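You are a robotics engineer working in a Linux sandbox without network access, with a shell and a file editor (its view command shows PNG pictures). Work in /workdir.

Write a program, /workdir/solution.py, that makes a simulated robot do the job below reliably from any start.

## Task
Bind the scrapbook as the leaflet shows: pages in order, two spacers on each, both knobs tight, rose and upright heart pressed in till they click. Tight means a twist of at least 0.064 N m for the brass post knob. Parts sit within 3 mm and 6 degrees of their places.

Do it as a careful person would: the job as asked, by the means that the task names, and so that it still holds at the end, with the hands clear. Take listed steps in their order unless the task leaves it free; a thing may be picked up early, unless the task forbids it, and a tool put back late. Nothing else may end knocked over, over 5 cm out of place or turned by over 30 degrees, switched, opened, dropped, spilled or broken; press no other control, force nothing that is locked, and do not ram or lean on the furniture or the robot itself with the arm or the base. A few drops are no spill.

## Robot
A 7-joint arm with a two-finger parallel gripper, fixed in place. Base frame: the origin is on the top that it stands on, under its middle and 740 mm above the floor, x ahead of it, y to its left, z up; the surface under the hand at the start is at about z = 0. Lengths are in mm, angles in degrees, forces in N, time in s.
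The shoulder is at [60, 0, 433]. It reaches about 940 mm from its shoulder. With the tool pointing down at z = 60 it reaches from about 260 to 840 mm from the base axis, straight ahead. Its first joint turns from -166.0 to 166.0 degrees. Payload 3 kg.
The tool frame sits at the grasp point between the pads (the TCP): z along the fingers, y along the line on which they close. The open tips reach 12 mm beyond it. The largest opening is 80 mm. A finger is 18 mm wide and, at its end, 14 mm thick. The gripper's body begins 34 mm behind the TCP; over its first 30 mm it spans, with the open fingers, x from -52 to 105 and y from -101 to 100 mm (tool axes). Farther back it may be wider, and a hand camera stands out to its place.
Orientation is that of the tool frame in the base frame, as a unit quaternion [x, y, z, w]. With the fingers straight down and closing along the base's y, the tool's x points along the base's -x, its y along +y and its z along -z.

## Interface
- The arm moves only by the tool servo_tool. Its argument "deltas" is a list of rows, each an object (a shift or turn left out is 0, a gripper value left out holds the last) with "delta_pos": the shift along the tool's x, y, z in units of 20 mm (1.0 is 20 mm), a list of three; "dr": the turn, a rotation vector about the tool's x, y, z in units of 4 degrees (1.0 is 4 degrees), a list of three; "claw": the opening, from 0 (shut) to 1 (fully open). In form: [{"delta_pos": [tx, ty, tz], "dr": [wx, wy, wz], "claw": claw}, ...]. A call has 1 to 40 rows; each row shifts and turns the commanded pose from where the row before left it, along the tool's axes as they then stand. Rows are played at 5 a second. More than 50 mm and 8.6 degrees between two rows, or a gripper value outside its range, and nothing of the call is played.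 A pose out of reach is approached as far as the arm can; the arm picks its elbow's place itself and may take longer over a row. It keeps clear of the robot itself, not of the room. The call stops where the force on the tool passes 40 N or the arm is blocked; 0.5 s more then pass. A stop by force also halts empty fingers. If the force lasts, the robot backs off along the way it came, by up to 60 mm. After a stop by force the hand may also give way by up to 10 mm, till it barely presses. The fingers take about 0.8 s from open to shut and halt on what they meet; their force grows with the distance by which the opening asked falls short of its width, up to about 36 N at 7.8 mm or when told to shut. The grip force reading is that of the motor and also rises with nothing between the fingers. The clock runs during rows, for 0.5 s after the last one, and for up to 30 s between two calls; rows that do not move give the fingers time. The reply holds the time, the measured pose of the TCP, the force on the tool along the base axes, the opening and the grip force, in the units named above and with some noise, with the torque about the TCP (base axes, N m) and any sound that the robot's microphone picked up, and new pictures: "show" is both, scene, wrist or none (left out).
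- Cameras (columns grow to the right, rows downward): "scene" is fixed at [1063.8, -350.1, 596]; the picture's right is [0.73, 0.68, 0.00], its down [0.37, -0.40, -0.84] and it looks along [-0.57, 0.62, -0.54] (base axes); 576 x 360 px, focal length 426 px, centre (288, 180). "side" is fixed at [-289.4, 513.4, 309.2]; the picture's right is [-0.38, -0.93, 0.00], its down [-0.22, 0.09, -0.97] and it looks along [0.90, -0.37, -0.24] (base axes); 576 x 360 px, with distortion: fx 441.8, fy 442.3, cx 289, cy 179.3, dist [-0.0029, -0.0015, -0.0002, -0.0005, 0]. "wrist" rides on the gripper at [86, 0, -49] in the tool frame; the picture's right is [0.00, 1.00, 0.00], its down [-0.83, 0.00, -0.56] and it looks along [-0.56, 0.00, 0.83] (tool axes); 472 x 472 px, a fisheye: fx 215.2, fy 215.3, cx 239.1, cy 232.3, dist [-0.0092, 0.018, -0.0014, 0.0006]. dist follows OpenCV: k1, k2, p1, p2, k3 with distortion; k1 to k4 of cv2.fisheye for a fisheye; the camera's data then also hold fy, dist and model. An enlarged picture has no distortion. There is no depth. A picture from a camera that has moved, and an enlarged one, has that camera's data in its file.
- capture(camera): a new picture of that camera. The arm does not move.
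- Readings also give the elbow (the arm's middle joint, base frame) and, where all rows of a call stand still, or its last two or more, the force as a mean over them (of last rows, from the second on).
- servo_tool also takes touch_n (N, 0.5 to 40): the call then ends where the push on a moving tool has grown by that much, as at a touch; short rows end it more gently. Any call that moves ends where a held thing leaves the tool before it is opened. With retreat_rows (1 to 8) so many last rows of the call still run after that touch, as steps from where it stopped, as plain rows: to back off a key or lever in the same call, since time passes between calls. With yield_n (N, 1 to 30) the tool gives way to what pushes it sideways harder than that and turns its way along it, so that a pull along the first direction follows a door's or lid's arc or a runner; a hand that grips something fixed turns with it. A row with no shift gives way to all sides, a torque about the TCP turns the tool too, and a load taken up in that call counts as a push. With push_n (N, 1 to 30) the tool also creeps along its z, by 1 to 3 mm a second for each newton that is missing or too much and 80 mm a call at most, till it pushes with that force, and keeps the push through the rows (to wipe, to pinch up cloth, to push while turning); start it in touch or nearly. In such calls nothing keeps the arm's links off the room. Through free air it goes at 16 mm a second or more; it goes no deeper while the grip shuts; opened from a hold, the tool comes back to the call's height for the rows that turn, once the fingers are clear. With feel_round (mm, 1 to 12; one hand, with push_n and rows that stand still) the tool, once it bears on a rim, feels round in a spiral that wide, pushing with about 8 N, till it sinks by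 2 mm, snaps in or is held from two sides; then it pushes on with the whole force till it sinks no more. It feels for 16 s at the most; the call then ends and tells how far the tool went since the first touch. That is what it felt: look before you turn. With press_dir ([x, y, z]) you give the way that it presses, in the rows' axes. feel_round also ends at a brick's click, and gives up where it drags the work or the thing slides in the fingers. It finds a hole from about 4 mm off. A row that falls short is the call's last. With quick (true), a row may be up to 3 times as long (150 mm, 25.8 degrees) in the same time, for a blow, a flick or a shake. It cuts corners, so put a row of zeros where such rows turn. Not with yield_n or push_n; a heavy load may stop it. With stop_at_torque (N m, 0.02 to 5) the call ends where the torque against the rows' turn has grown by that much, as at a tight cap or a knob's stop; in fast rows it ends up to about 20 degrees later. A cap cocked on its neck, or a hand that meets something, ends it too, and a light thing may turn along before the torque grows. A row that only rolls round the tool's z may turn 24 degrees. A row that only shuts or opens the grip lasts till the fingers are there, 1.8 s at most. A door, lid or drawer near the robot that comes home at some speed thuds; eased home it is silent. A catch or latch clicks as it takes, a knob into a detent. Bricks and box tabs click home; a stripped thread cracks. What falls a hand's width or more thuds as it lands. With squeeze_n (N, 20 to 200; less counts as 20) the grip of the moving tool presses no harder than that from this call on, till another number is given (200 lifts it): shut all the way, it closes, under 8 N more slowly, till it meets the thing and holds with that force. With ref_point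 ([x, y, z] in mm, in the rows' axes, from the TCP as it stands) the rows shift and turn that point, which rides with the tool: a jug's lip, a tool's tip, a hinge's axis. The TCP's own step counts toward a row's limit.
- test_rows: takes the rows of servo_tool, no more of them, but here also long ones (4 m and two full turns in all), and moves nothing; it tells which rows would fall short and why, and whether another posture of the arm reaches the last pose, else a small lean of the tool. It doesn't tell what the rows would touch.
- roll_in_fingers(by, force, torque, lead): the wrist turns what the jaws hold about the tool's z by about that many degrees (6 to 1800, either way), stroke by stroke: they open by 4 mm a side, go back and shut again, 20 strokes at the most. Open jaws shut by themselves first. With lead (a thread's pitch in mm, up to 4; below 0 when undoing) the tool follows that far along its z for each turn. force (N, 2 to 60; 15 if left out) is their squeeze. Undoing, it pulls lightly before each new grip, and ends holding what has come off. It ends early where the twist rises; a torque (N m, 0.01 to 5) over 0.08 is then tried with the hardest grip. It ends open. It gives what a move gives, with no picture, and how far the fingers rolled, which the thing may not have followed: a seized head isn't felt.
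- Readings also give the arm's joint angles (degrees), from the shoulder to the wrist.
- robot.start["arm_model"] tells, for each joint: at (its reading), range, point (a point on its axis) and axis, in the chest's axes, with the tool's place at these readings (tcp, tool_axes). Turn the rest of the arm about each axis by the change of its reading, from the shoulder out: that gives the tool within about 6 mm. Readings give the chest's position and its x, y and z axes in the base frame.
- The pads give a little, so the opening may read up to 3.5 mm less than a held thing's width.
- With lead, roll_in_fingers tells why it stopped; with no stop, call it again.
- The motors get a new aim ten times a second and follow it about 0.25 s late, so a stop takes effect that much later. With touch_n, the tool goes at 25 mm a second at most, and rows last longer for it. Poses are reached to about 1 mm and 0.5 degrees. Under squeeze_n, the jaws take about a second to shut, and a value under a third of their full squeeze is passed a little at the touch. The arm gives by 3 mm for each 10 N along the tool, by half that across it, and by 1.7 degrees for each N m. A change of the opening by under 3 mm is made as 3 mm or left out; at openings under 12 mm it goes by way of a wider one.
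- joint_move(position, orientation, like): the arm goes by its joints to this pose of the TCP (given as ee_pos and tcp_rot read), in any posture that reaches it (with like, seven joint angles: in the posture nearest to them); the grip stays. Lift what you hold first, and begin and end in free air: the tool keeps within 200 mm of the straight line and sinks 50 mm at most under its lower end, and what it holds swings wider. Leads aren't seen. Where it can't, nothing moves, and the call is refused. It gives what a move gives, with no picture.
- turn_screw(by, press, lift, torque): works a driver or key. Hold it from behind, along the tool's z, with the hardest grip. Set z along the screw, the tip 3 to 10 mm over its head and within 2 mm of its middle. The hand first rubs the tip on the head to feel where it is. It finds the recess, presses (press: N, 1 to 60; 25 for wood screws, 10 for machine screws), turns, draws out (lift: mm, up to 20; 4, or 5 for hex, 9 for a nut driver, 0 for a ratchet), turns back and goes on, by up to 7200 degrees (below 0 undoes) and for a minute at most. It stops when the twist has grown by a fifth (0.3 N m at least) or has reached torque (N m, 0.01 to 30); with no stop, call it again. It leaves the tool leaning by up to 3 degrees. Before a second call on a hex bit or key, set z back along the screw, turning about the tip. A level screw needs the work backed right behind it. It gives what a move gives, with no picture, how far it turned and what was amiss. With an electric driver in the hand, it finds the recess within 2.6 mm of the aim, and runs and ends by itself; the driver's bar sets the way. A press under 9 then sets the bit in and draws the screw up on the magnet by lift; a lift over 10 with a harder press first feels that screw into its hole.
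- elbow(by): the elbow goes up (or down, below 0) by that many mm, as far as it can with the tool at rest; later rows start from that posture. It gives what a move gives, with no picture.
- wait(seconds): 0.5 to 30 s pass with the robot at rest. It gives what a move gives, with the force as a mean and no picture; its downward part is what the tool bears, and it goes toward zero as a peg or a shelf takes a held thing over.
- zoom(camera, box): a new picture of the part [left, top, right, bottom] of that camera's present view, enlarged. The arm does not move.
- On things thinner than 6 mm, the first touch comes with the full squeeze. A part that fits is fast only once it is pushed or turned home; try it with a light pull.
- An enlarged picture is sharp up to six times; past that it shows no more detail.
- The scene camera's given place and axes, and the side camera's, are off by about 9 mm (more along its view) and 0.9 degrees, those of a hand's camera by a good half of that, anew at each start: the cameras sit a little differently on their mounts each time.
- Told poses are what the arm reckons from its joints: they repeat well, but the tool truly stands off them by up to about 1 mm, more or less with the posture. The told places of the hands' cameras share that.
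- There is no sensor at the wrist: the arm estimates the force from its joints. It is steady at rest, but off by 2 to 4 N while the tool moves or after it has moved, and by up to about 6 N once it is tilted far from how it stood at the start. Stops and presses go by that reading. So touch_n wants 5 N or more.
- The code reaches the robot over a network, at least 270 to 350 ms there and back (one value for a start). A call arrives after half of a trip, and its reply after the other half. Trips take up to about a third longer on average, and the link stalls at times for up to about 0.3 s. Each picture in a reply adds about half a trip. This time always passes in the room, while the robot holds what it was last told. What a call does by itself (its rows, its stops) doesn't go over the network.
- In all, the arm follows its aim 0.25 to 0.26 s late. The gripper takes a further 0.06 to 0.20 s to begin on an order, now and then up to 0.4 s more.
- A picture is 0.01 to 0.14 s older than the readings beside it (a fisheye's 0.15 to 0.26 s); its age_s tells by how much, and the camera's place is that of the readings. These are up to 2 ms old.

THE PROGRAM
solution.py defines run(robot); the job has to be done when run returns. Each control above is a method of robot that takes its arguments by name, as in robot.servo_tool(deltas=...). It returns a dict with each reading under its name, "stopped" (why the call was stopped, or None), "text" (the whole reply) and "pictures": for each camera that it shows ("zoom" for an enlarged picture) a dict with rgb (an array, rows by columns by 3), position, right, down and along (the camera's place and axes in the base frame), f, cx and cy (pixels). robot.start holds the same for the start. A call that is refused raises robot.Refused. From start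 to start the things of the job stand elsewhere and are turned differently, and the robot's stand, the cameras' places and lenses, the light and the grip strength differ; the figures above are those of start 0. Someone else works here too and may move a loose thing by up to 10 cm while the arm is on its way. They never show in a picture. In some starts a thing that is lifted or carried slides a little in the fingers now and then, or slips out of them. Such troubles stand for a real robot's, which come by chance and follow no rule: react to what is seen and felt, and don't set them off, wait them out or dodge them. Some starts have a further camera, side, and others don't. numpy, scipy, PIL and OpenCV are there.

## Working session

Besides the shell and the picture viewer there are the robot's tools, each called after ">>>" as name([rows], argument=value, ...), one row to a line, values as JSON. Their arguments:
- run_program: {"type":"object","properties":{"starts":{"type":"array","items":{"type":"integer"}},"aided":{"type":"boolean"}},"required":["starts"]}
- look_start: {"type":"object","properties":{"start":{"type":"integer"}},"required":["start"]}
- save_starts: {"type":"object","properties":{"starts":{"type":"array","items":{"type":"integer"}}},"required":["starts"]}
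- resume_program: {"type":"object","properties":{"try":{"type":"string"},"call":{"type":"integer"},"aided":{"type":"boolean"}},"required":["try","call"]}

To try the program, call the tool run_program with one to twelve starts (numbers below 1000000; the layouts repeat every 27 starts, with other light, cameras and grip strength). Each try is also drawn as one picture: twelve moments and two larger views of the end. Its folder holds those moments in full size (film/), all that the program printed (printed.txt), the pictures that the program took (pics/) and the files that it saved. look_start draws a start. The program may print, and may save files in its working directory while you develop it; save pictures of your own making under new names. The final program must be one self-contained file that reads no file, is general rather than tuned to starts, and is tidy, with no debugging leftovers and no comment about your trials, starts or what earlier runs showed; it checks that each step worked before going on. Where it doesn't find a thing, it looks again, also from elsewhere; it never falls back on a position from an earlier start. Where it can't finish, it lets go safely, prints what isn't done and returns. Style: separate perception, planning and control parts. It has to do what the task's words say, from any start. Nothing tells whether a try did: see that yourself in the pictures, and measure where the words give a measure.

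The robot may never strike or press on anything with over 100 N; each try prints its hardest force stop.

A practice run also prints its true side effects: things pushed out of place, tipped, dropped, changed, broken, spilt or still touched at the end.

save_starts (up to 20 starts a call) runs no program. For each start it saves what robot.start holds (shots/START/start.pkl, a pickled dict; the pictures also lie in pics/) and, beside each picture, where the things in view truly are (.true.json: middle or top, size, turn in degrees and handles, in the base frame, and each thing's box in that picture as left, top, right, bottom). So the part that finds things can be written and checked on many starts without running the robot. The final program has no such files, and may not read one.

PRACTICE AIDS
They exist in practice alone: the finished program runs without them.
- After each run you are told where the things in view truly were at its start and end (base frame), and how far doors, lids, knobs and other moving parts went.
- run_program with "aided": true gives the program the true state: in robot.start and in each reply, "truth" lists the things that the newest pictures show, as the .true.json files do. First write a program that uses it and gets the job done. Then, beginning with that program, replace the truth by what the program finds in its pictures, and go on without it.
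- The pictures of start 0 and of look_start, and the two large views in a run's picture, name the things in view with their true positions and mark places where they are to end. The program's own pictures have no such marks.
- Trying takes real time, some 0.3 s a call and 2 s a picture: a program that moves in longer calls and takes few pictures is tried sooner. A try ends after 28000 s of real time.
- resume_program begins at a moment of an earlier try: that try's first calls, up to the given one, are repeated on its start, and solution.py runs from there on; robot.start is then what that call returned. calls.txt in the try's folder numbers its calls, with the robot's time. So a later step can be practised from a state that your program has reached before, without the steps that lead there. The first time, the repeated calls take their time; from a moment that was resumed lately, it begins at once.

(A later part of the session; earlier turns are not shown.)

View /workdir/tmp/a.png

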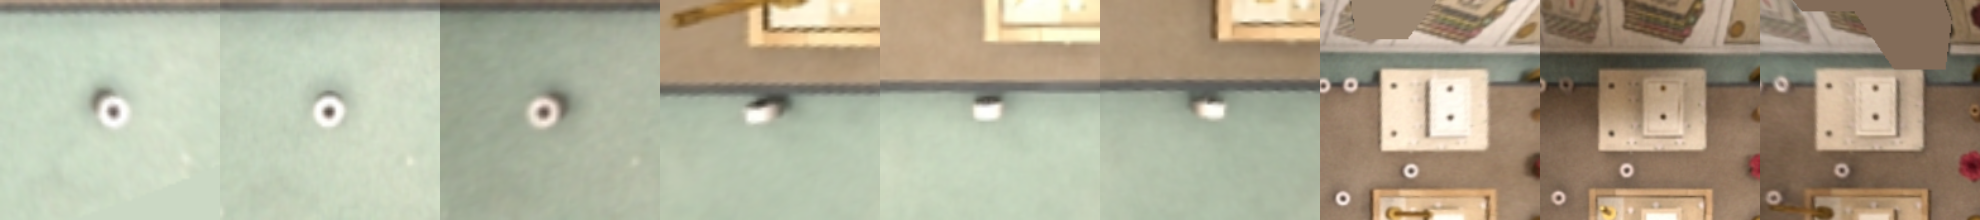

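```bash
cd /workdir; wc -l src/*.py; cat dev/build.sh; cat dev/ed.py; cat src/a_head.py src/b_kit.py
```

```text
  156 src/a_head.py
  262 src/b_kit.py
  153 src/c_view.py
  139 src/d_fit.py
  424 src/e_find.py
  279 src/f_plan.py
  125 src/g_arm.py
  509 src/h_job.py
 2047 total
#!/bin/bash
cd /workdir; cat src/*.py > tmp/all.py; if [ "$1" = final ]; then cp tmp/all.py solution.py; else cat tmp/all.py dev/rec.py $1 > solution.py; fi; python -m pyflakes solution.py 2>/dev/null; python -c "import ast;ast.parse(open('solution.py').read())"; wc -l solution.py
def sub(name, old, new, count=1):
    import glob
    path=glob.glob('/workdir/src/%s_*.py'%name)[0] if len(name)==1 else name
    s=open(path).read(); assert old in s, (path, old); open(path,'w').write(s.replace(old,new,count))
def between(name, first, last, new):
    import glob
    path=glob.glob('/workdir/src/%s_*.py'%name)[0] if len(name)==1 else name
    s=open(path).read(); a=s.index(first); b=s.index(last,a+1) if last else len(s); open(path,'w').write(s[:a]+new+s[b:])
"""Binds the scrapbook: four pages with two spacers each, front cover, two knobs, rose and heart.

Lengths are in mm, angles in degrees, forces in N. A pose is a 4 x 4 matrix in the base frame.
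The file has five parts: geometry and the kit's measures, perception, planning, control, the job.
"""
import functools
import itertools
from collections import namedtuple
from dataclasses import dataclass

import cv2
import numpy as np
from scipy.spatial import ConvexHull
from scipy.spatial.transform import Rotation

cv2.setNumThreads(1)


class Trouble(Exception):
    """A step did not work out; the caller may look again and try anew."""


# ======================================================================================
# Geometry
# ======================================================================================

X, Y, UP = np.eye(3)


def unit(v):
    v = np.asarray(v, float)
    return v / (np.linalg.norm(v, axis=-1, keepdims=True) + 1e-12)


def wrap(degrees):
    return (degrees + 180.0) % 360.0 - 180.0


def bearing(v):
    return float(np.degrees(np.arctan2(v[1], v[0])))


def angle(a, b):
    return float(np.degrees(np.arccos(np.clip(unit(a) @ unit(b), -1, 1))))


def spin(axis, degrees):
    return cv2.Rodrigues(np.asarray(axis, float) * np.radians(degrees))[0]


def turn_between(a, b):
    """The shortest rotation that takes direction a to direction b."""
    axis = np.cross(a, b)
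    if np.linalg.norm(axis) < 1e-9:
        axis = np.cross(a, X if abs(a[0]) < 0.9 else Y)
    return spin(unit(axis), angle(a, b))


def pose(axes=np.eye(3), at=(0, 0, 0)):
    matrix = np.eye(4)
    matrix[:3, :3], matrix[:3, 3] = axes, at
    return matrix


def level_pose(at, yaw):
    return pose(spin(UP, yaw), at)


def apply(matrix, points):
    return np.asarray(points, float) @ matrix[:3, :3].T + matrix[:3, 3]


def shifted(matrix, by):
    return pose(matrix[:3, :3], matrix[:3, 3] + by)


def raised(matrix, by):
    return shifted(matrix, by * UP)


def backed(hand, by):
    """The hand drawn back along its own fingers."""
    return shifted(hand, -by * hand[:3, 2])


def at_height(point, eye, height):
    """Where the line of sight from the eye through a point reaches a height."""
    return eye + (point - eye) * (eye[2] - height) / (eye[2] - point[2])


def level_distance(a, b):
    return float(np.hypot(a[0] - b[0], a[1] - b[1]))


def tilt(matrix):
    return angle(matrix[:3, 2], UP)


def yaw(matrix):
    return bearing(matrix[:3, 0])


def apart(a, b):
    """Distance and angle between two poses."""
    turn = np.linalg.norm(Rotation.from_matrix(a[:3, :3].T @ b[:3, :3]).as_rotvec(degrees=True))
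    return float(np.linalg.norm(a[:3, 3] - b[:3, 3])), float(turn)


def hand_axes(heading, pitch=0.0):
    """Fingers down, camera side towards the heading; a pitch above 0 lifts the camera side."""
    return spin(UP, heading) @ np.diag([1.0, -1.0, -1.0]) @ spin(Y, pitch)


def heading_of(hand):
    return bearing((hand[0, 0] - hand[1, 1], hand[1, 0] + hand[0, 1]))


def pitch_of(hand):
    return float(np.degrees(np.arcsin(np.clip(hand[2, 0], -1, 1))))


def line(a, b, step, turn_step, turn=None):
    """Poses from a (left out) to b on a straight line; turn says which way round the hand goes."""
    turn = wrap(heading_of(b) - heading_of(a)) if turn is None else turn
    lean = Rotation.from_matrix(spin(UP, -turn) @ b[:3, :3] @ a[:3, :3].T).as_rotvec(degrees=True)
    shift = b[:3, 3] - a[:3, 3]
    count = int(np.ceil(max(np.linalg.norm(shift) / step,
                            np.hypot(turn, np.linalg.norm(lean)) / turn_step, 1)))
    return [pose(spin(UP, turn * t) @ spin(lean, t) @ a[:3, :3], a[:3, 3] + t * shift)
            for t in np.arange(1, count + 1) / count]


def ring(radius, z, count=24, at=(0.0, 0.0)):
    turn = np.arange(count) * 2 * np.pi / count
    return np.c_[at[0] + radius * np.cos(turn), at[1] + radius * np.sin(turn), np.full(count, z)]


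def rectangle(x0, x1, y0, y1, z):
    return np.array([[x0, y0, z], [x1, y0, z], [x1, y1, z], [x0, y1, z]], float)


def lattice(x0, x1, y0, y1, z, step):
    xs, ys = (np.linspace(a, b, int(abs(b - a) / step) + 2) for a, b in ((x0, x1), (y0, y1)))
    return np.array([[x, y, z] for x in xs for y in ys])


def along(corners, step, closed=True):
    """Evenly spread points on a polygon, and the polygon's direction at each."""
    corners = np.vstack([corners, corners[:1]]) if closed else np.asarray(corners, float)
    sides = np.diff(corners, axis=0)
    ends = np.cumsum(np.linalg.norm(sides, axis=1))
    count = max(2, int(ends[-1] / step))
    spots = (np.arange(count) + 0.5) * ends[-1] / count
    side = np.searchsorted(ends, spots)
    way = unit(sides[side])
    return corners[side + 1] - way * (ends[side] - spots)[:, None], way


# ======================================================================================
# Measures of the hand and of the kit
# ======================================================================================

def box(x0, x1, y0, y1, z0, z1):
    return np.array([x0, y0, z0], float), np.array([x1, y1, z1], float)


SHOULDER = np.array([60.0, 0.0, 433.0])
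UPPER_ARM, FOREARM, WRIST_OFFSET = 326.6, 392.8, 88.0
CAMERA_ON_HAND = pose(spin(UP, 90) @ spin(X, -34.2), (86, 0, -49))
FIELD_COSINE = np.cos(np.radians(63))
FULL_OPENING, TIP = 80.0, 12.0
BODY_BOXES = [box(-22, 22, -101, 101, -60, -34), box(-32, 32, -104, 104, -104, -60),
              box(-53, -30, -35, 35, -95, -43), box(74, 110, -14, 14, -90, -45),
              box(30, 80, -7, 7, -100, -65), box(-45, 45, -95, 95, -150, -100)]


def finger_boxes(narrow, wide):
    """The room that both fingers take up between two openings, in the tool's axes."""
    boxes = []
    for half, thick, back, front in ((9, 14, -9, TIP), (10, 27, -34, -7)):
        boxes += [box(-half, half, narrow / 2, wide / 2 + thick, back, front),
                  box(-half, half, -wide / 2 - thick, -narrow / 2, back, front)]
    return boxes


# How the tones (light, yellow, red) drop from the inside of an edge to its outside.
ANY, LIGHTER, GOLDEN = np.zeros(3), np.array([1.0, 0, 0]), np.array([0, 1.8, 0.7])


def edges(corners, step, cue=ANY, closed=True, foot=False):
    """Rows of point, direction, surface normal and cue along a counter-clockwise polygon.

    The polygon lies on a top face, or at the foot of a wall.
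    """
    points, ways = along(corners, step, closed)
    normals = np.cross(ways, UP) if foot else np.tile(UP, (len(points), 1))
    return np.c_[points, ways, normals, np.tile(cue, (len(points), 1))]


def turned(rows, matrix):
    """Edge rows moved by a pose."""
    axes = matrix[:3, :3].T
    return np.c_[apply(matrix, rows[:, :3]), rows[:, 3:6] @ axes, rows[:, 6:9] @ axes, rows[:, 9:]]


def outline(body, eye, step, cue, gap):
    """Edge rows round a convex body, as an eye sees it."""
    local = (body - eye) @ turn_between(UP, unit(eye - body.mean(0)))
    flat = (local[:, :2] / local[:, 2:] * local[:, 2].mean()).astype(np.float32)
    first = cv2.convexHull(flat, clockwise=False, returnPoints=False)[:, 0]
    second = np.roll(first, -1)
    spans = np.linalg.norm(flat[second] - flat[first], axis=1)
    spots = np.arange(step / 2, spans.sum(), step)
    side = np.minimum(np.searchsorted(spans.cumsum(), spots), len(spans) - 1)
    ways = body[second[side]] - body[first[side]]
    points = body[second[side]] - ways * ((spans.cumsum()[side] - spots) / spans[side])[:, None]
    return np.c_[points, unit(ways), 0 * ways, np.tile(cue, (len(ways), 1))][spans[side] < gap]


class Shape:
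    """What a thing looks like: edges on its faces, and the outlines of convex bodies.

    A stretch of outline longer than the gap only bridges a hollow, and is no edge.
    The slack is how far the real edges may lie from these. A pin is a body under the
    plane z = 0, where the rest of the thing hides it from above.
    """

    def __init__(self, marks=(), bodies=(), cue=ANY, step=1.2, gap=np.inf, slack=0.4, pin=None):
        self.marks = np.vstack([np.zeros((0, 12)), *marks])
        self.bodies, self.cue, self.step = bodies, cue, step
        self.gap, self.slack, self.pin = gap, slack, pin

    def edges_seen_from(self, eye):
        facing = np.sum(unit(eye - self.marks[:, :3]) * self.marks[:, 6:9], axis=1) > 0.12
        rows = [self.marks[facing]]
        rows += [outline(body, eye, self.step, self.cue, self.gap) for body in self.bodies]
        if self.pin is not None:
            pin = outline(self.pin, eye, self.step / 2, ANY, self.gap)
            crossing = pin[:, :2] - (eye[:2] - pin[:, :2]) * pin[:, 2:3] / max(eye[2], 1e-3)
            rows.append(pin[(np.linalg.norm(crossing, axis=1) > 12.5) & (pin[:, 2] < -0.5)])
        return np.vstack(rows)


def lathe(*profile, at=(0.0, 0.0)):
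    """Points of a round body, from pairs of radius and height."""
    return np.vstack([ring(radius, z, at=at) for radius, z in profile])


FLIPPED = pose(spin(Y, 180))

# The book's frame lies on the mat midway between the posts; x runs to the tabs, y to the leaflet.
# A sheet's frame lies likewise on its underside, midway between its holes.
MAT_TOP, POST_TOP, POST_Y = 11.0, 66.0, 28.0
POST_SIDES = (('upper', POST_Y), ('lower', -POST_Y))
PAGE_THICK, COVER_THICK, BLOCK_THICK, SPACER_THICK, KNOB_HALF = 2.4, 4.0, 8.0, 8.0, 8.0
SOCKET_TOP = 2 * (COVER_THICK + BLOCK_THICK) + 4 * (PAGE_THICK + SPACER_THICK)
BLOCK = (37, 83, -33, 33)
CARD = (42.35, 77.65, -27.6, 27.6)
PAGE = (-11.9, 107.9, -44.8, 44.8)
COVER = (-14.9, 110.9, -47.9, 47.9)
JIG = (-23.7, 119.7, -56.7, 56.7)
SPINE_X = 16.0
SOCKETS = {'heart': (60.0, 21.1), 'rose': (60.0, -12.0)}


def block_edges(thick):
    top = thick + BLOCK_THICK
    return [edges(rectangle(*CARD, top), 4, LIGHTER), edges(rectangle(*BLOCK, top), 4),
            edges(rectangle(*BLOCK, thick), 4, foot=True)]


def sheet_edges(extent, thick):
    holes = [edges(ring(3.35, thick, at=(0, y)), 2, -LIGHTER) for y in (-POST_Y, POST_Y)]
    return [*block_edges(thick), *holes, edges(rectangle(*extent, thick), 4),
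            edges(rectangle(*extent, 0), 6, foot=True)]


def spine_edge(z):
    return edges([[SPINE_X, -44, z], [SPINE_X, 44, z]], 3, closed=False)


POSTS = [lathe((2.85, 13), (2.85, POST_TOP - 1), (2, POST_TOP), at=(0, y)) for y in (-POST_Y, POST_Y)]
POSTS_SHAPE = Shape([], POSTS, GOLDEN, 1.5)
BACK_SHAPE = Shape([*block_edges(COVER_THICK), spine_edge(COVER_THICK),
                    edges(rectangle(*COVER, COVER_THICK), 4)])
BOOK_SHAPE = Shape([*block_edges(COVER_THICK), spine_edge(COVER_THICK), edges(rectangle(*JIG, 6.2), 4),
                    edges(rectangle(-15.9, 111.9, -48.9, 48.9, 6), 4, -LIGHTER)], POSTS, GOLDEN, 2.5)
PAGE_SHAPE = Shape([*sheet_edges(PAGE, PAGE_THICK), spine_edge(PAGE_THICK)])
COVER_SHAPE = Shape(sheet_edges(COVER, COVER_THICK) + [
    edges(ring(radius, COVER_THICK + BLOCK_THICK, at=at), 2, cue)
    for at in SOCKETS.values() for radius, cue in ((2.2, -LIGHTER), (3.6, GOLDEN))])

# Spacer and knob have their frame in their middle; heart and rose have it where the pin begins.
SPACER_BODY = lathe((7.5, -4), (8, -3.5), (8, 3.5), (7.5, 4))
SPACER_FACE = np.vstack([edges(ring(7.55, 4), 1.5), edges(ring(4.3, 4), 1.5),
                         edges(ring(3.5, 3.3), 1.5)])
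SPACER_SHAPE = Shape([SPACER_FACE, turned(SPACER_FACE, FLIPPED)], [SPACER_BODY])
KNOB_BODY = lathe((10.4, -6.5), (10.8, 2.7), (10.05, 6), (5, 7.1))
KNOB_BOSS = lathe((8, -KNOB_HALF), (8, 0))
KNOB_SHAPE = Shape([edges(ring(10.05, 6), 2), edges(ring(10.8, 2.7), 2, foot=True),
                    turned(np.vstack([edges(ring(10.4, 6.5), 2), edges(ring(3, 8), 1.5)]), FLIPPED)],
                   [KNOB_BODY], GOLDEN)
PIN = lathe((1.1, -7.8), (2, -6.7), (2, 0))
HEART_HALF = np.array([[0, -11.25], [2, -10.05], [4, -8.65], [6, -7.05], [7.9, -5.15], [9.9, -2.65],
                       [11.2, -0.25], [11.8, 1.35], [12, 2.95], [11.6, 5.15], [10.4, 7.15],
                       [8.6, 8.45], [6.1, 9.05], [4, 8.65], [2, 7.35], [0, 5.15]])
HEART_RIM = np.c_[np.vstack([HEART_HALF, HEART_HALF[-2:0:-1] * [-1, 1]]), np.zeros(30)]
HEART_BODY = np.vstack([HEART_RIM, HEART_RIM + 7.7 * UP])
HEART_SHAPE = Shape([edges(HEART_RIM + 7.7 * UP, 1.5), turned(edges(HEART_RIM, 1.5), FLIPPED)],
                    [HEART_BODY], GOLDEN, gap=9, pin=PIN)
STAND_BODY = lathe((8, 0), (6, 13))
STANDS = [pose(at=(176, y, 0)) for y in (80, 145)]
ROSE_BODY = lathe((16.5, 0), (16.5, 11), (6, 15))
PETAL_TIPS = np.array([
    [-13.6, -6.1, 11.4], [-9.4, -6.1, 13.6], [-13.6, -9.1, 1.1], [-12.1, -9.5, 12], [-2.8, -14.9, 3.2],
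    [0.7, -15.6, 3.6], [1.3, -15.4, 1.2], [9.6, -13.8, 5.3], [14.1, -12.6, 3], [16.4, -11, 2],
    [17.3, -8.2, 2.6], [17.2, 5.2, 10.5], [16.3, 5.9, 2.2], [17, 7, 10.2], [13.8, 9.3, 2.8],
    [11.2, 11.4, 8.7], [2.2, 16.4, 6.3], [2.2, 18.1, 0.9], [-0.1, 18.4, 0.9], [-3, 16, 5.7],
    [-11.8, 11.2, 7.8], [-13.4, 10.6, 3.8], [-15.6, 7, 1.5], [-16.5, 4.5, 1]])
ROSE_SHAPE = Shape([], [PETAL_TIPS], slack=0.6)
MAT = (-291.5, 387.5, -84.5, 185.5)
AREA = ((-500, 550), (-330, 300))  # where loose parts are looked for

# The leaflet's frame lies on the table, in the middle of the line where its face would meet it.
LEAFLET_LEAN = pose(spin(X, 60))
LEAFLET_FACE = apply(LEAFLET_LEAN, rectangle(-210, 210, 4, 301, 0))
LEAFLET_SHAPE = Shape([turned(edges([[-210, 150, 0], [-210, 4, 0], [210, 4, 0], [210, 150, 0]], 6,
                                    closed=False), LEAFLET_LEAN)])
ROBOT_STAND = np.vstack([rectangle(-250, 150, -131, 220, z) for z in (0, 101)])

# Colours, to draw what a thing looks like from above.
BROWN, TEAL, WOOD, TAN = (150, 125, 108), (150, 172, 160), (235, 190, 150), (215, 182, 145)
BEIGE, CREAM, WHITE, PRINT = (240, 222, 195), (235, 220, 195), (250, 244, 230), (220, 120, 135)
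CARD_PATCHES = [(rectangle(*CARD, 0), WHITE), (ring(8, 0, at=(60, 1)), PRINT)]
AROUND_JIG = rectangle(-40, 136, -72, 68, 0)
BOOK_PATCHES = [(rectangle(-120, 220, -130, 190, 0), TEAL), (rectangle(-120, 220, *MAT[2:], 0), BROWN),
                (rectangle(*JIG, 0), WOOD), (rectangle(*COVER, 0), TAN),
                (rectangle(COVER[0], SPINE_X, *COVER[2:], 0), BEIGE), *CARD_PATCHES]


@dataclass(eq=False)
class Kind:
    """A kind of part: how it looks, how much room it takes, how it may lie and how it is held."""

    name: str
    shape: Shape
    solids: list  # convex bodies; the fingers take the first
    middle: np.ndarray
    depths: tuple  # how far beyond the TCP its middle may sit in the fingers, best first
    headings: tuple = (0,)  # of the hand on the part; a round part needs only one
    rests: tuple = ((0, 0),)  # how it rests by itself, as tilt and direction; the usual way first
    leans: tuple = ()  # how else it may be found, propped on something
    cue: str = ''  # which tone gives a small part away
    patches: list = None  # how a sheet looks from above
    squeeze: float = 200

    def __post_init__(self):
        self.middle = np.array(self.middle, float)
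        self.points = np.vstack(self.solids)
        self.radius = np.linalg.norm(self.points - self.middle, axis=1).max()
        self.round, self.sheet = len(self.headings) == 1, self.patches is not None


def slab(extent, bottom, top):
    return np.vstack([rectangle(*extent, bottom), rectangle(*extent, top)])


BEYOND_BOARD = slab((555, 700, -120, 200), -MAT_TOP, 40)  # other people's things lie there


def sheet(name, shape, extents, thick, patches):
    solids = [slab(BLOCK, thick, thick + BLOCK_THICK)] + [slab(one, 0, thick) for one in extents]
    return Kind(name, shape, solids, (60, 0, thick + BLOCK_THICK / 2), (9.2, 10.5, 12),
                (0, 180, 90, 270), patches=patches)


def page(colour_name, colour, tab_y):
    tab = (PAGE[1], 120, tab_y - 10, tab_y + 10)
    return sheet(colour_name + ' page', PAGE_SHAPE, [PAGE, tab], PAGE_THICK,
                 [(rectangle(*PAGE, 0), colour), (rectangle(*tab, 0), colour),
                  (rectangle(PAGE[0], SPINE_X, *PAGE[2:], 0), BEIGE), *CARD_PATCHES])


PAGES = [page('pink', (235, 140, 160), -33), page('green', (160, 205, 170), -11),
         page('yellow', (250, 218, 120), 11), page('blue', (125, 160, 215), 33)]
FRONT_COVER = sheet('front cover', COVER_SHAPE, [COVER], COVER_THICK,
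                    [(rectangle(*COVER, 0), CREAM), (rectangle(*BLOCK, 0), WHITE)])
BACK_COVER = sheet('back cover', BACK_SHAPE, [COVER], COVER_THICK, BOOK_PATCHES[3:])
SHEETS = [*PAGES, FRONT_COVER]
SPACER = Kind('spacer', SPACER_SHAPE, [SPACER_BODY], (0, 0, 0), (9.2, 7.5, 10.5, 12), cue='light',
              rests=((0, 0), (90, 0)), leans=((30, 0), (58, 0)))
KNOB = Kind('knob', KNOB_SHAPE, [KNOB_BODY, KNOB_BOSS], (0, 0, -2), (8, 6, 9.5, 11), cue='yellow',
            rests=((0, 0), (180, 0), (90, 0)), leans=((35, 0), (135, 0)))
HEART = Kind('heart', HEART_SHAPE, [HEART_BODY, PIN], (0, 2, 4), (8.5, 7, 10, 11.5),
             (90, 270, 0, 180, 45, 135, 225, 315), cue='yellow',
             rests=((41.5, 90), (0, 0), (180, 0), (90, 90)),
             leans=((44, -40), (44, 220), (38, 20), (38, 160), (90, -40), (90, 220)))
ROSE = Kind('rose', ROSE_SHAPE, [ROSE_BODY, PIN], (0, 0, 7), (3, 5), cue='red',
            leans=((30, 0), (30, 120), (30, 240), (150, 0)), squeeze=20)
SMALL_PARTS = [SPACER, KNOB, HEART, ROSE]
CHARMS = [HEART, ROSE]

Step = namedtuple('Step', 'name kind seat')


def leaflet_steps():
    """The leaflet's steps in their order, each with its part's seat in the book's frame."""
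    steps, height = [], COVER_THICK + BLOCK_THICK
    for kind in PAGES:
        steps.append(Step(kind.name, kind, pose(at=(0, 0, height))))
        height += PAGE_THICK + SPACER_THICK
        steps += [Step(f'{side} spacer on the {kind.name}', SPACER,
                       pose(at=(0, y, height - SPACER_THICK / 2))) for side, y in POST_SIDES]
    steps.append(Step('front cover', FRONT_COVER, pose(at=(0, 0, height))))
    height += COVER_THICK
    steps += [Step(f'{side} knob', KNOB, pose(at=(0, y, height + KNOB_HALF))) for side, y in POST_SIDES]
    return steps + [Step(kind.name, kind, pose(at=(*SOCKETS[kind.name], height + BLOCK_THICK)))
                    for kind in CHARMS]
```

```bash
cd /workdir; cat src/c_view.py src/d_fit.py
```

```text
# ======================================================================================
# Perception
# ======================================================================================

def camera_pose(picture):
    u, _, v = np.linalg.svd(np.array([picture['right'], picture['down'], picture['along']]).T)
    return pose(u @ v, picture['position'])


def hand_pose(reply):
    return pose(Rotation.from_quat(reply['tcp_rot']).as_matrix(), reply['ee_pos'])


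def tones(rgb):
    """Light, yellow and red as logarithms, so that exposure and colour cast only shift them."""
    red, green, blue = np.moveaxis(np.log(np.asarray(rgb, np.float32) + 14), -1, 0)
    return np.stack([(red + green + blue) / 3, green - blue, red - green], -1)


class Mount:
    """How the wrist camera sits on the hand, with the measured error of the told place."""

    def __init__(self, lens):
        self.lens, self.error = lens, np.eye(4)

    def camera(self, hand):
        return hand @ CAMERA_ON_HAND @ self.error


def to_pixels(lens, camera, points):
    """Where base frame points fall in a picture; points behind the camera fall far outside."""
    local = (np.asarray(points, float) - camera[:3, 3]) @ camera[:3, :3]
    radius = np.hypot(local[..., 0], local[..., 1]) + 1e-9
    if lens.get('model') == 'fisheye':
        off_axis = np.arctan2(radius, local[..., 2])
        spread = off_axis * np.polyval([*lens['dist'][::-1], 1], off_axis ** 2)
    else:
        spread = radius / np.maximum(local[..., 2], 1e-3)
    focal = [lens['f'], lens.get('fy', lens['f'])]
    return local[..., :2] * (spread / radius)[..., None] * focal + [lens['cx'], lens['cy']]


def hidden_by_hand(hand, width, eye, points):
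    """Which points have a finger or the gripper's body between them and the eye."""
    inverse = np.linalg.inv(hand)
    eye = apply(inverse, eye)
    way = apply(inverse, points) - eye + 1e-9
    hidden = np.zeros(way.shape[:-1], bool)
    for low, high in finger_boxes(width + 5, width + 5) + BODY_BOXES[:1]:
        near, far = (low - 1.5 - eye) / way, (high + 1.5 - eye) / way
        enter, leave = np.minimum(near, far).max(-1), np.maximum(near, far).min(-1)
        hidden |= (enter < leave) & (enter < 1) & (leave > 0)
    return hidden


class View:
    """One picture of the wrist camera, plain or enlarged."""

    def __init__(self, picture, mount, width):
        self.lens, self.mount, self.width = picture, mount, width
        self.hand = camera_pose(picture) @ np.linalg.inv(CAMERA_ON_HAND)
        self.blurred = {0: tones(picture['rgb'])}

    @property
    def camera(self):
        return self.mount.camera(self.hand)

    @property
    def eye(self):
        return self.camera[:3, 3]

    def pixels(self, points):
        return to_pixels(self.lens, self.camera, points)

    def pixel_size(self, point):
        return np.linalg.norm(point - self.eye) / self.lens['f']

    def rays(self, pixels):
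        """Base frame directions through pixels of an enlarged picture."""
        flat = (np.asarray(pixels, float) - [self.lens['cx'], self.lens['cy']]) / self.lens['f']
        return unit(np.concatenate([flat, np.ones_like(flat[..., :1])], -1)) @ self.camera[:3, :3].T

    def red_outline(self):
        """Pixels on the outline of whatever is deep red."""
        red = cv2.GaussianBlur(self.blurred[0][..., 2], (0, 0), 1)
        deepest, usual = np.percentile(red, (98.5, 30))
        mask = np.uint8(red > max(0.6 * deepest + 0.4 * usual, usual + 0.35))
        outlines = cv2.findContours(mask, cv2.RETR_EXTERNAL, cv2.CHAIN_APPROX_SIMPLE)[0]
        return np.vstack([np.zeros((0, 2))] + [one[:, 0] + 0.5 for one in outlines
                                               if cv2.contourArea(one) > 60])

    def sees(self, points):
        size = self.lens['rgb'].shape[1::-1]
        pixels = self.pixels(points)
        inside = ((pixels > 2) & (pixels < np.subtract(size, 2))).all(-1)
        inside &= unit(points - self.eye) @ self.camera[:3, 2] > FIELD_COSINE
        return inside & ~hidden_by_hand(self.hand, self.width, self.eye, points)

    def tones_at(self, points, blur=0):
        """The tones at a two-dimensional array of points."""
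        if blur not in self.blurred:
            self.blurred[blur] = cv2.GaussianBlur(self.blurred[0], (0, 0), blur)
        pixels = (self.pixels(points) - 0.5).astype(np.float32)
        return cv2.remap(self.blurred[blur], pixels[..., 0], pixels[..., 1], cv2.INTER_LINEAR,
                         borderMode=cv2.BORDER_REPLICATE)


class Plan:
    """What the views show of a level plane, drawn from above; rows run along the frame's y."""

    def __init__(self, views, frame, x_range, y_range, step):
        self.frame, self.corner, self.step = frame, np.array([x_range[0], y_range[0]]), step
        xs, ys = np.meshgrid(np.arange(*x_range, step), np.arange(*y_range, step))
        self.points = apply(frame, np.dstack([xs, ys, np.zeros_like(xs)]))
        self.tones = np.zeros(self.points.shape, np.float32)
        weights = np.zeros(xs.shape, np.float32)
        for view in views:
            steep = unit(view.eye - self.points)[..., 2]
            weight = (view.sees(self.points) * np.maximum(steep, 0.05) ** 30).astype(np.float32)
            self.tones += view.tones_at(self.points) * weight[..., None]
            weights += weight
        self.seen = weights > 0
        self.tones[self.seen] /= weights[self.seen][:, None]
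        if self.seen.any():
            self.tones[~self.seen] = np.median(self.tones[self.seen], axis=0)

    def cells(self, points):
        return (apply(np.linalg.inv(self.frame), points)[..., :2] - self.corner) / self.step

    def point(self, column, row):
        return apply(self.frame, [*(self.corner + self.step * np.array([column, row])), 0])

    def around(self, point, radius):
        """Rows and columns of the cells on a circle."""
        cells = np.round(self.cells(point + ring(radius, 0))).astype(int)
        return tuple(np.clip(cells[:, ::-1], 0, np.subtract(self.seen.shape, 1)).T)

    def shadow(self, solids, eye, grow):
        """The cells that convex solids hide from the eye."""
        hidden = np.zeros(self.seen.shape, np.uint8)
        for solid in solids:
            drop = np.maximum(eye[2] - solid[:, 2:], 5)
            cast = eye + (solid - eye) * (eye[2] - self.frame[2, 3]) / drop
            cv2.fillConvexPoly(hidden, cv2.convexHull(np.int32(np.round(self.cells(cast)))), 1)
        return cv2.dilate(hidden, disc(grow / self.step)) > 0


def disc(radius):
    size = 2 * int(round(radius)) + 1
    return cv2.getStructuringElement(cv2.MORPH_ELLIPSE, (size, size))


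FAINT_EDGE = 0.07


def find_edges(shape, place, view, reach):
    """Searches the picture across each of the shape's edges, up to reach mm to either side.

    Gives the edge points, the direction searched, how far off the edge was found, and how
    distinct it is (0 to 1).
    """
    rows = turned(shape.edges_seen_from(apply(np.linalg.inv(place), view.eye)), place)
    rows = rows[view.sees(rows[:, :3])]
    if not len(rows):
        return np.zeros((0, 8))
    points, cues = rows[:, :3], rows[:, 9:]
    across = unit(np.cross(rows[:, 3:6], view.eye - points))
    pixel = view.pixel_size(place[:3, 3])
    spacing = max(0.6 * pixel, reach / 9)
    count = max(3, int(round(reach / spacing)))
    offsets = np.arange(-count - 3, count + 4) * spacing
    blur = 0.75 * 2 ** max(0, int(round(np.log2(spacing / pixel))))
    profile = view.tones_at(points[:, None] + offsets[:, None] * across[:, None], blur)
    drop = profile[:, :-4] - profile[:, 4:]
    strength = np.where(cues.any(1)[:, None], np.maximum(np.sum(drop * cues[:, None], -1), 0),
                        np.linalg.norm(drop * [1.0, 1.5, 1.5], axis=-1))
    before, here, after = strength[:, :-2], strength[:, 1:-1], strength[:, 2:]
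    offsets = offsets[3:-3]
    distinct = here ** 2 / (here ** 2 + FAINT_EDGE ** 2) * ((here >= before) & (here > after))
    best = np.argmax(distinct * here ** 0.3 * np.exp(-(offsets / offsets[-1]) ** 2), axis=1)
    before, here, after, distinct = (a[np.arange(len(best)), best]
                                     for a in (before, here, after, distinct))
    between = np.clip((after - before) / (2 * (2 * here - before - after) + 1e-9), -0.5, 0.5)
    return np.c_[points, across, offsets[best] + between * spacing, distinct]


def find_petal_tips(shape, place, view, reach):
    """Like find_edges, for the rose: compares how far out its petals reach in every direction."""
    tips = apply(place, shape.bodies[0])
    middle = tips.mean(0)
    axes = turn_between(UP, unit(view.eye - middle))

    def flat(rays):
        local = rays @ axes
        return local[:, :2] / -local[:, 2:] * np.linalg.norm(view.eye - middle)

    ways = ring(1, 0, 48)
    expected = flat(tips - view.eye) @ ways[:, :2].T
    seen = flat(view.rays(view.red_outline)) @ ways[:, :2].T
    seen = seen[(seen - expected.max(0)).max(1) < 3 + 2 * reach]
    offsets = seen.max(0, initial=-99) - expected.max(0)
    outermost = tips[expected.argmax(0)]
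    found = np.c_[outermost, ways @ axes.T, offsets, np.abs(offsets) < 2 * reach]
    return found[view.sees(outermost)]


def moved(place, twist):
    """A pose after a small shift (mm) and a turn (rad) about its own origin."""
    return pose(cv2.Rodrigues(twist[3:])[0] @ place[:3, :3], place[:3, 3] + twist[:3])


def twist_between(a, b):
    return np.r_[b[:3, 3] - a[:3, 3], cv2.Rodrigues(b[:3, :3] @ a[:3, :3].T)[0][:, 0]]


def slopes(found, about):
    """How the edge offsets change with a twist about a point."""
    return np.c_[found[:, 3:6], np.cross(found[:, :3] - about, found[:, 3:6])]


def solve(slope, offsets, weights, scale, stiffness, pull):
    """Robust least squares, with springs that pull the unknowns towards given values."""
    step = np.zeros(slope.shape[1])
    for _ in range(4):
        weight = weights / (1 + ((offsets - slope @ step) / scale) ** 2) / (0.3 + scale) ** 2
        step = np.linalg.solve(slope.T @ (slope * weight[:, None]) + stiffness,
                               slope.T @ (weight * offsets) + stiffness @ pull)
    return step


def springs(shift, turn, axes=np.eye(3)):
    """Stiffness for a pose known to within so many mm and degrees along the given axes."""
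    stiffness = np.zeros((6, 6))
    stiffness[:3, :3] = axes @ np.diag(np.ones(3) / np.square(shift)) @ axes.T
    stiffness[3:, 3:] = axes @ np.diag(np.ones(3) / np.radians(turn) ** 2) @ axes.T
    return stiffness


LOOSE = springs(6, 20)


def evidence(shape, place, view, reach):
    return (find_petal_tips if shape is ROSE_SHAPE else find_edges)(shape, place, view, reach)


def support(shape, place, views, slack=0.0):
    """How many of the shape's edge points the pictures bear out, and how many are in view."""
    hits, count = 0.0, 0
    for view in views:
        near = max(slack, shape.slack, 1.3 * view.pixel_size(place[:3, 3]))
        found = evidence(shape, place, view, 2 * near)
        hits, count = hits + np.sum(found[:, 7] * np.exp(-(found[:, 6] / near) ** 2)), count + len(found)
    return float(hits), count


def agreement(shape, place, views, slack=0.0):
    """The share of the shape's edges that the pictures bear out."""
    hits, count = support(shape, place, views, slack)
    return hits / max(count, 20)


def fit(shape, place, views, reaches, stiffness=LOOSE, anchor=None):
    """Moves a pose till the shape lies on what the views show; springs tie it to the anchor."""
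    for reach in reaches if views else ():
        found = np.vstack([evidence(shape, place, view, reach) for view in views])
        pull = np.zeros(6) if anchor is None else twist_between(place, anchor)
        place = moved(place, solve(slopes(found, place[:3, 3]), found[:, 6], found[:, 7],
                                   reach / 3, stiffness, pull))
    return place


def calibrate(mount, shape, place, views, reaches):
    """Finds the camera's error on its mount together with the pose of a thing that lies level."""
    level = level_pose(place[:3, 3], yaw(place))
    stiffness = np.zeros((12, 12))
    stiffness[:6, :6], stiffness[6:, 6:] = springs((30, 30, 0.1), (0.03, 0.03, 10)), springs(8, 1)
    for reach in reaches:
        rows, slope = [], []
        for view in views:
            found = find_edges(shape, place, view, reach)
            by_camera = -slopes(found, view.eye) @ np.kron(np.eye(2), view.camera[:3, :3])
            rows.append(found)
            slope.append(np.c_[slopes(found, place[:3, 3]), by_camera])
        found = np.vstack(rows)
        pull = np.r_[twist_between(place, level), twist_between(mount.error, np.eye(4))]
        step = solve(np.vstack(slope), found[:, 6], found[:, 7], reach / 3, stiffness, pull)
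        place = moved(place, step[:6])
        mount.error = mount.error @ moved(np.eye(4), step[6:])
    return place
```

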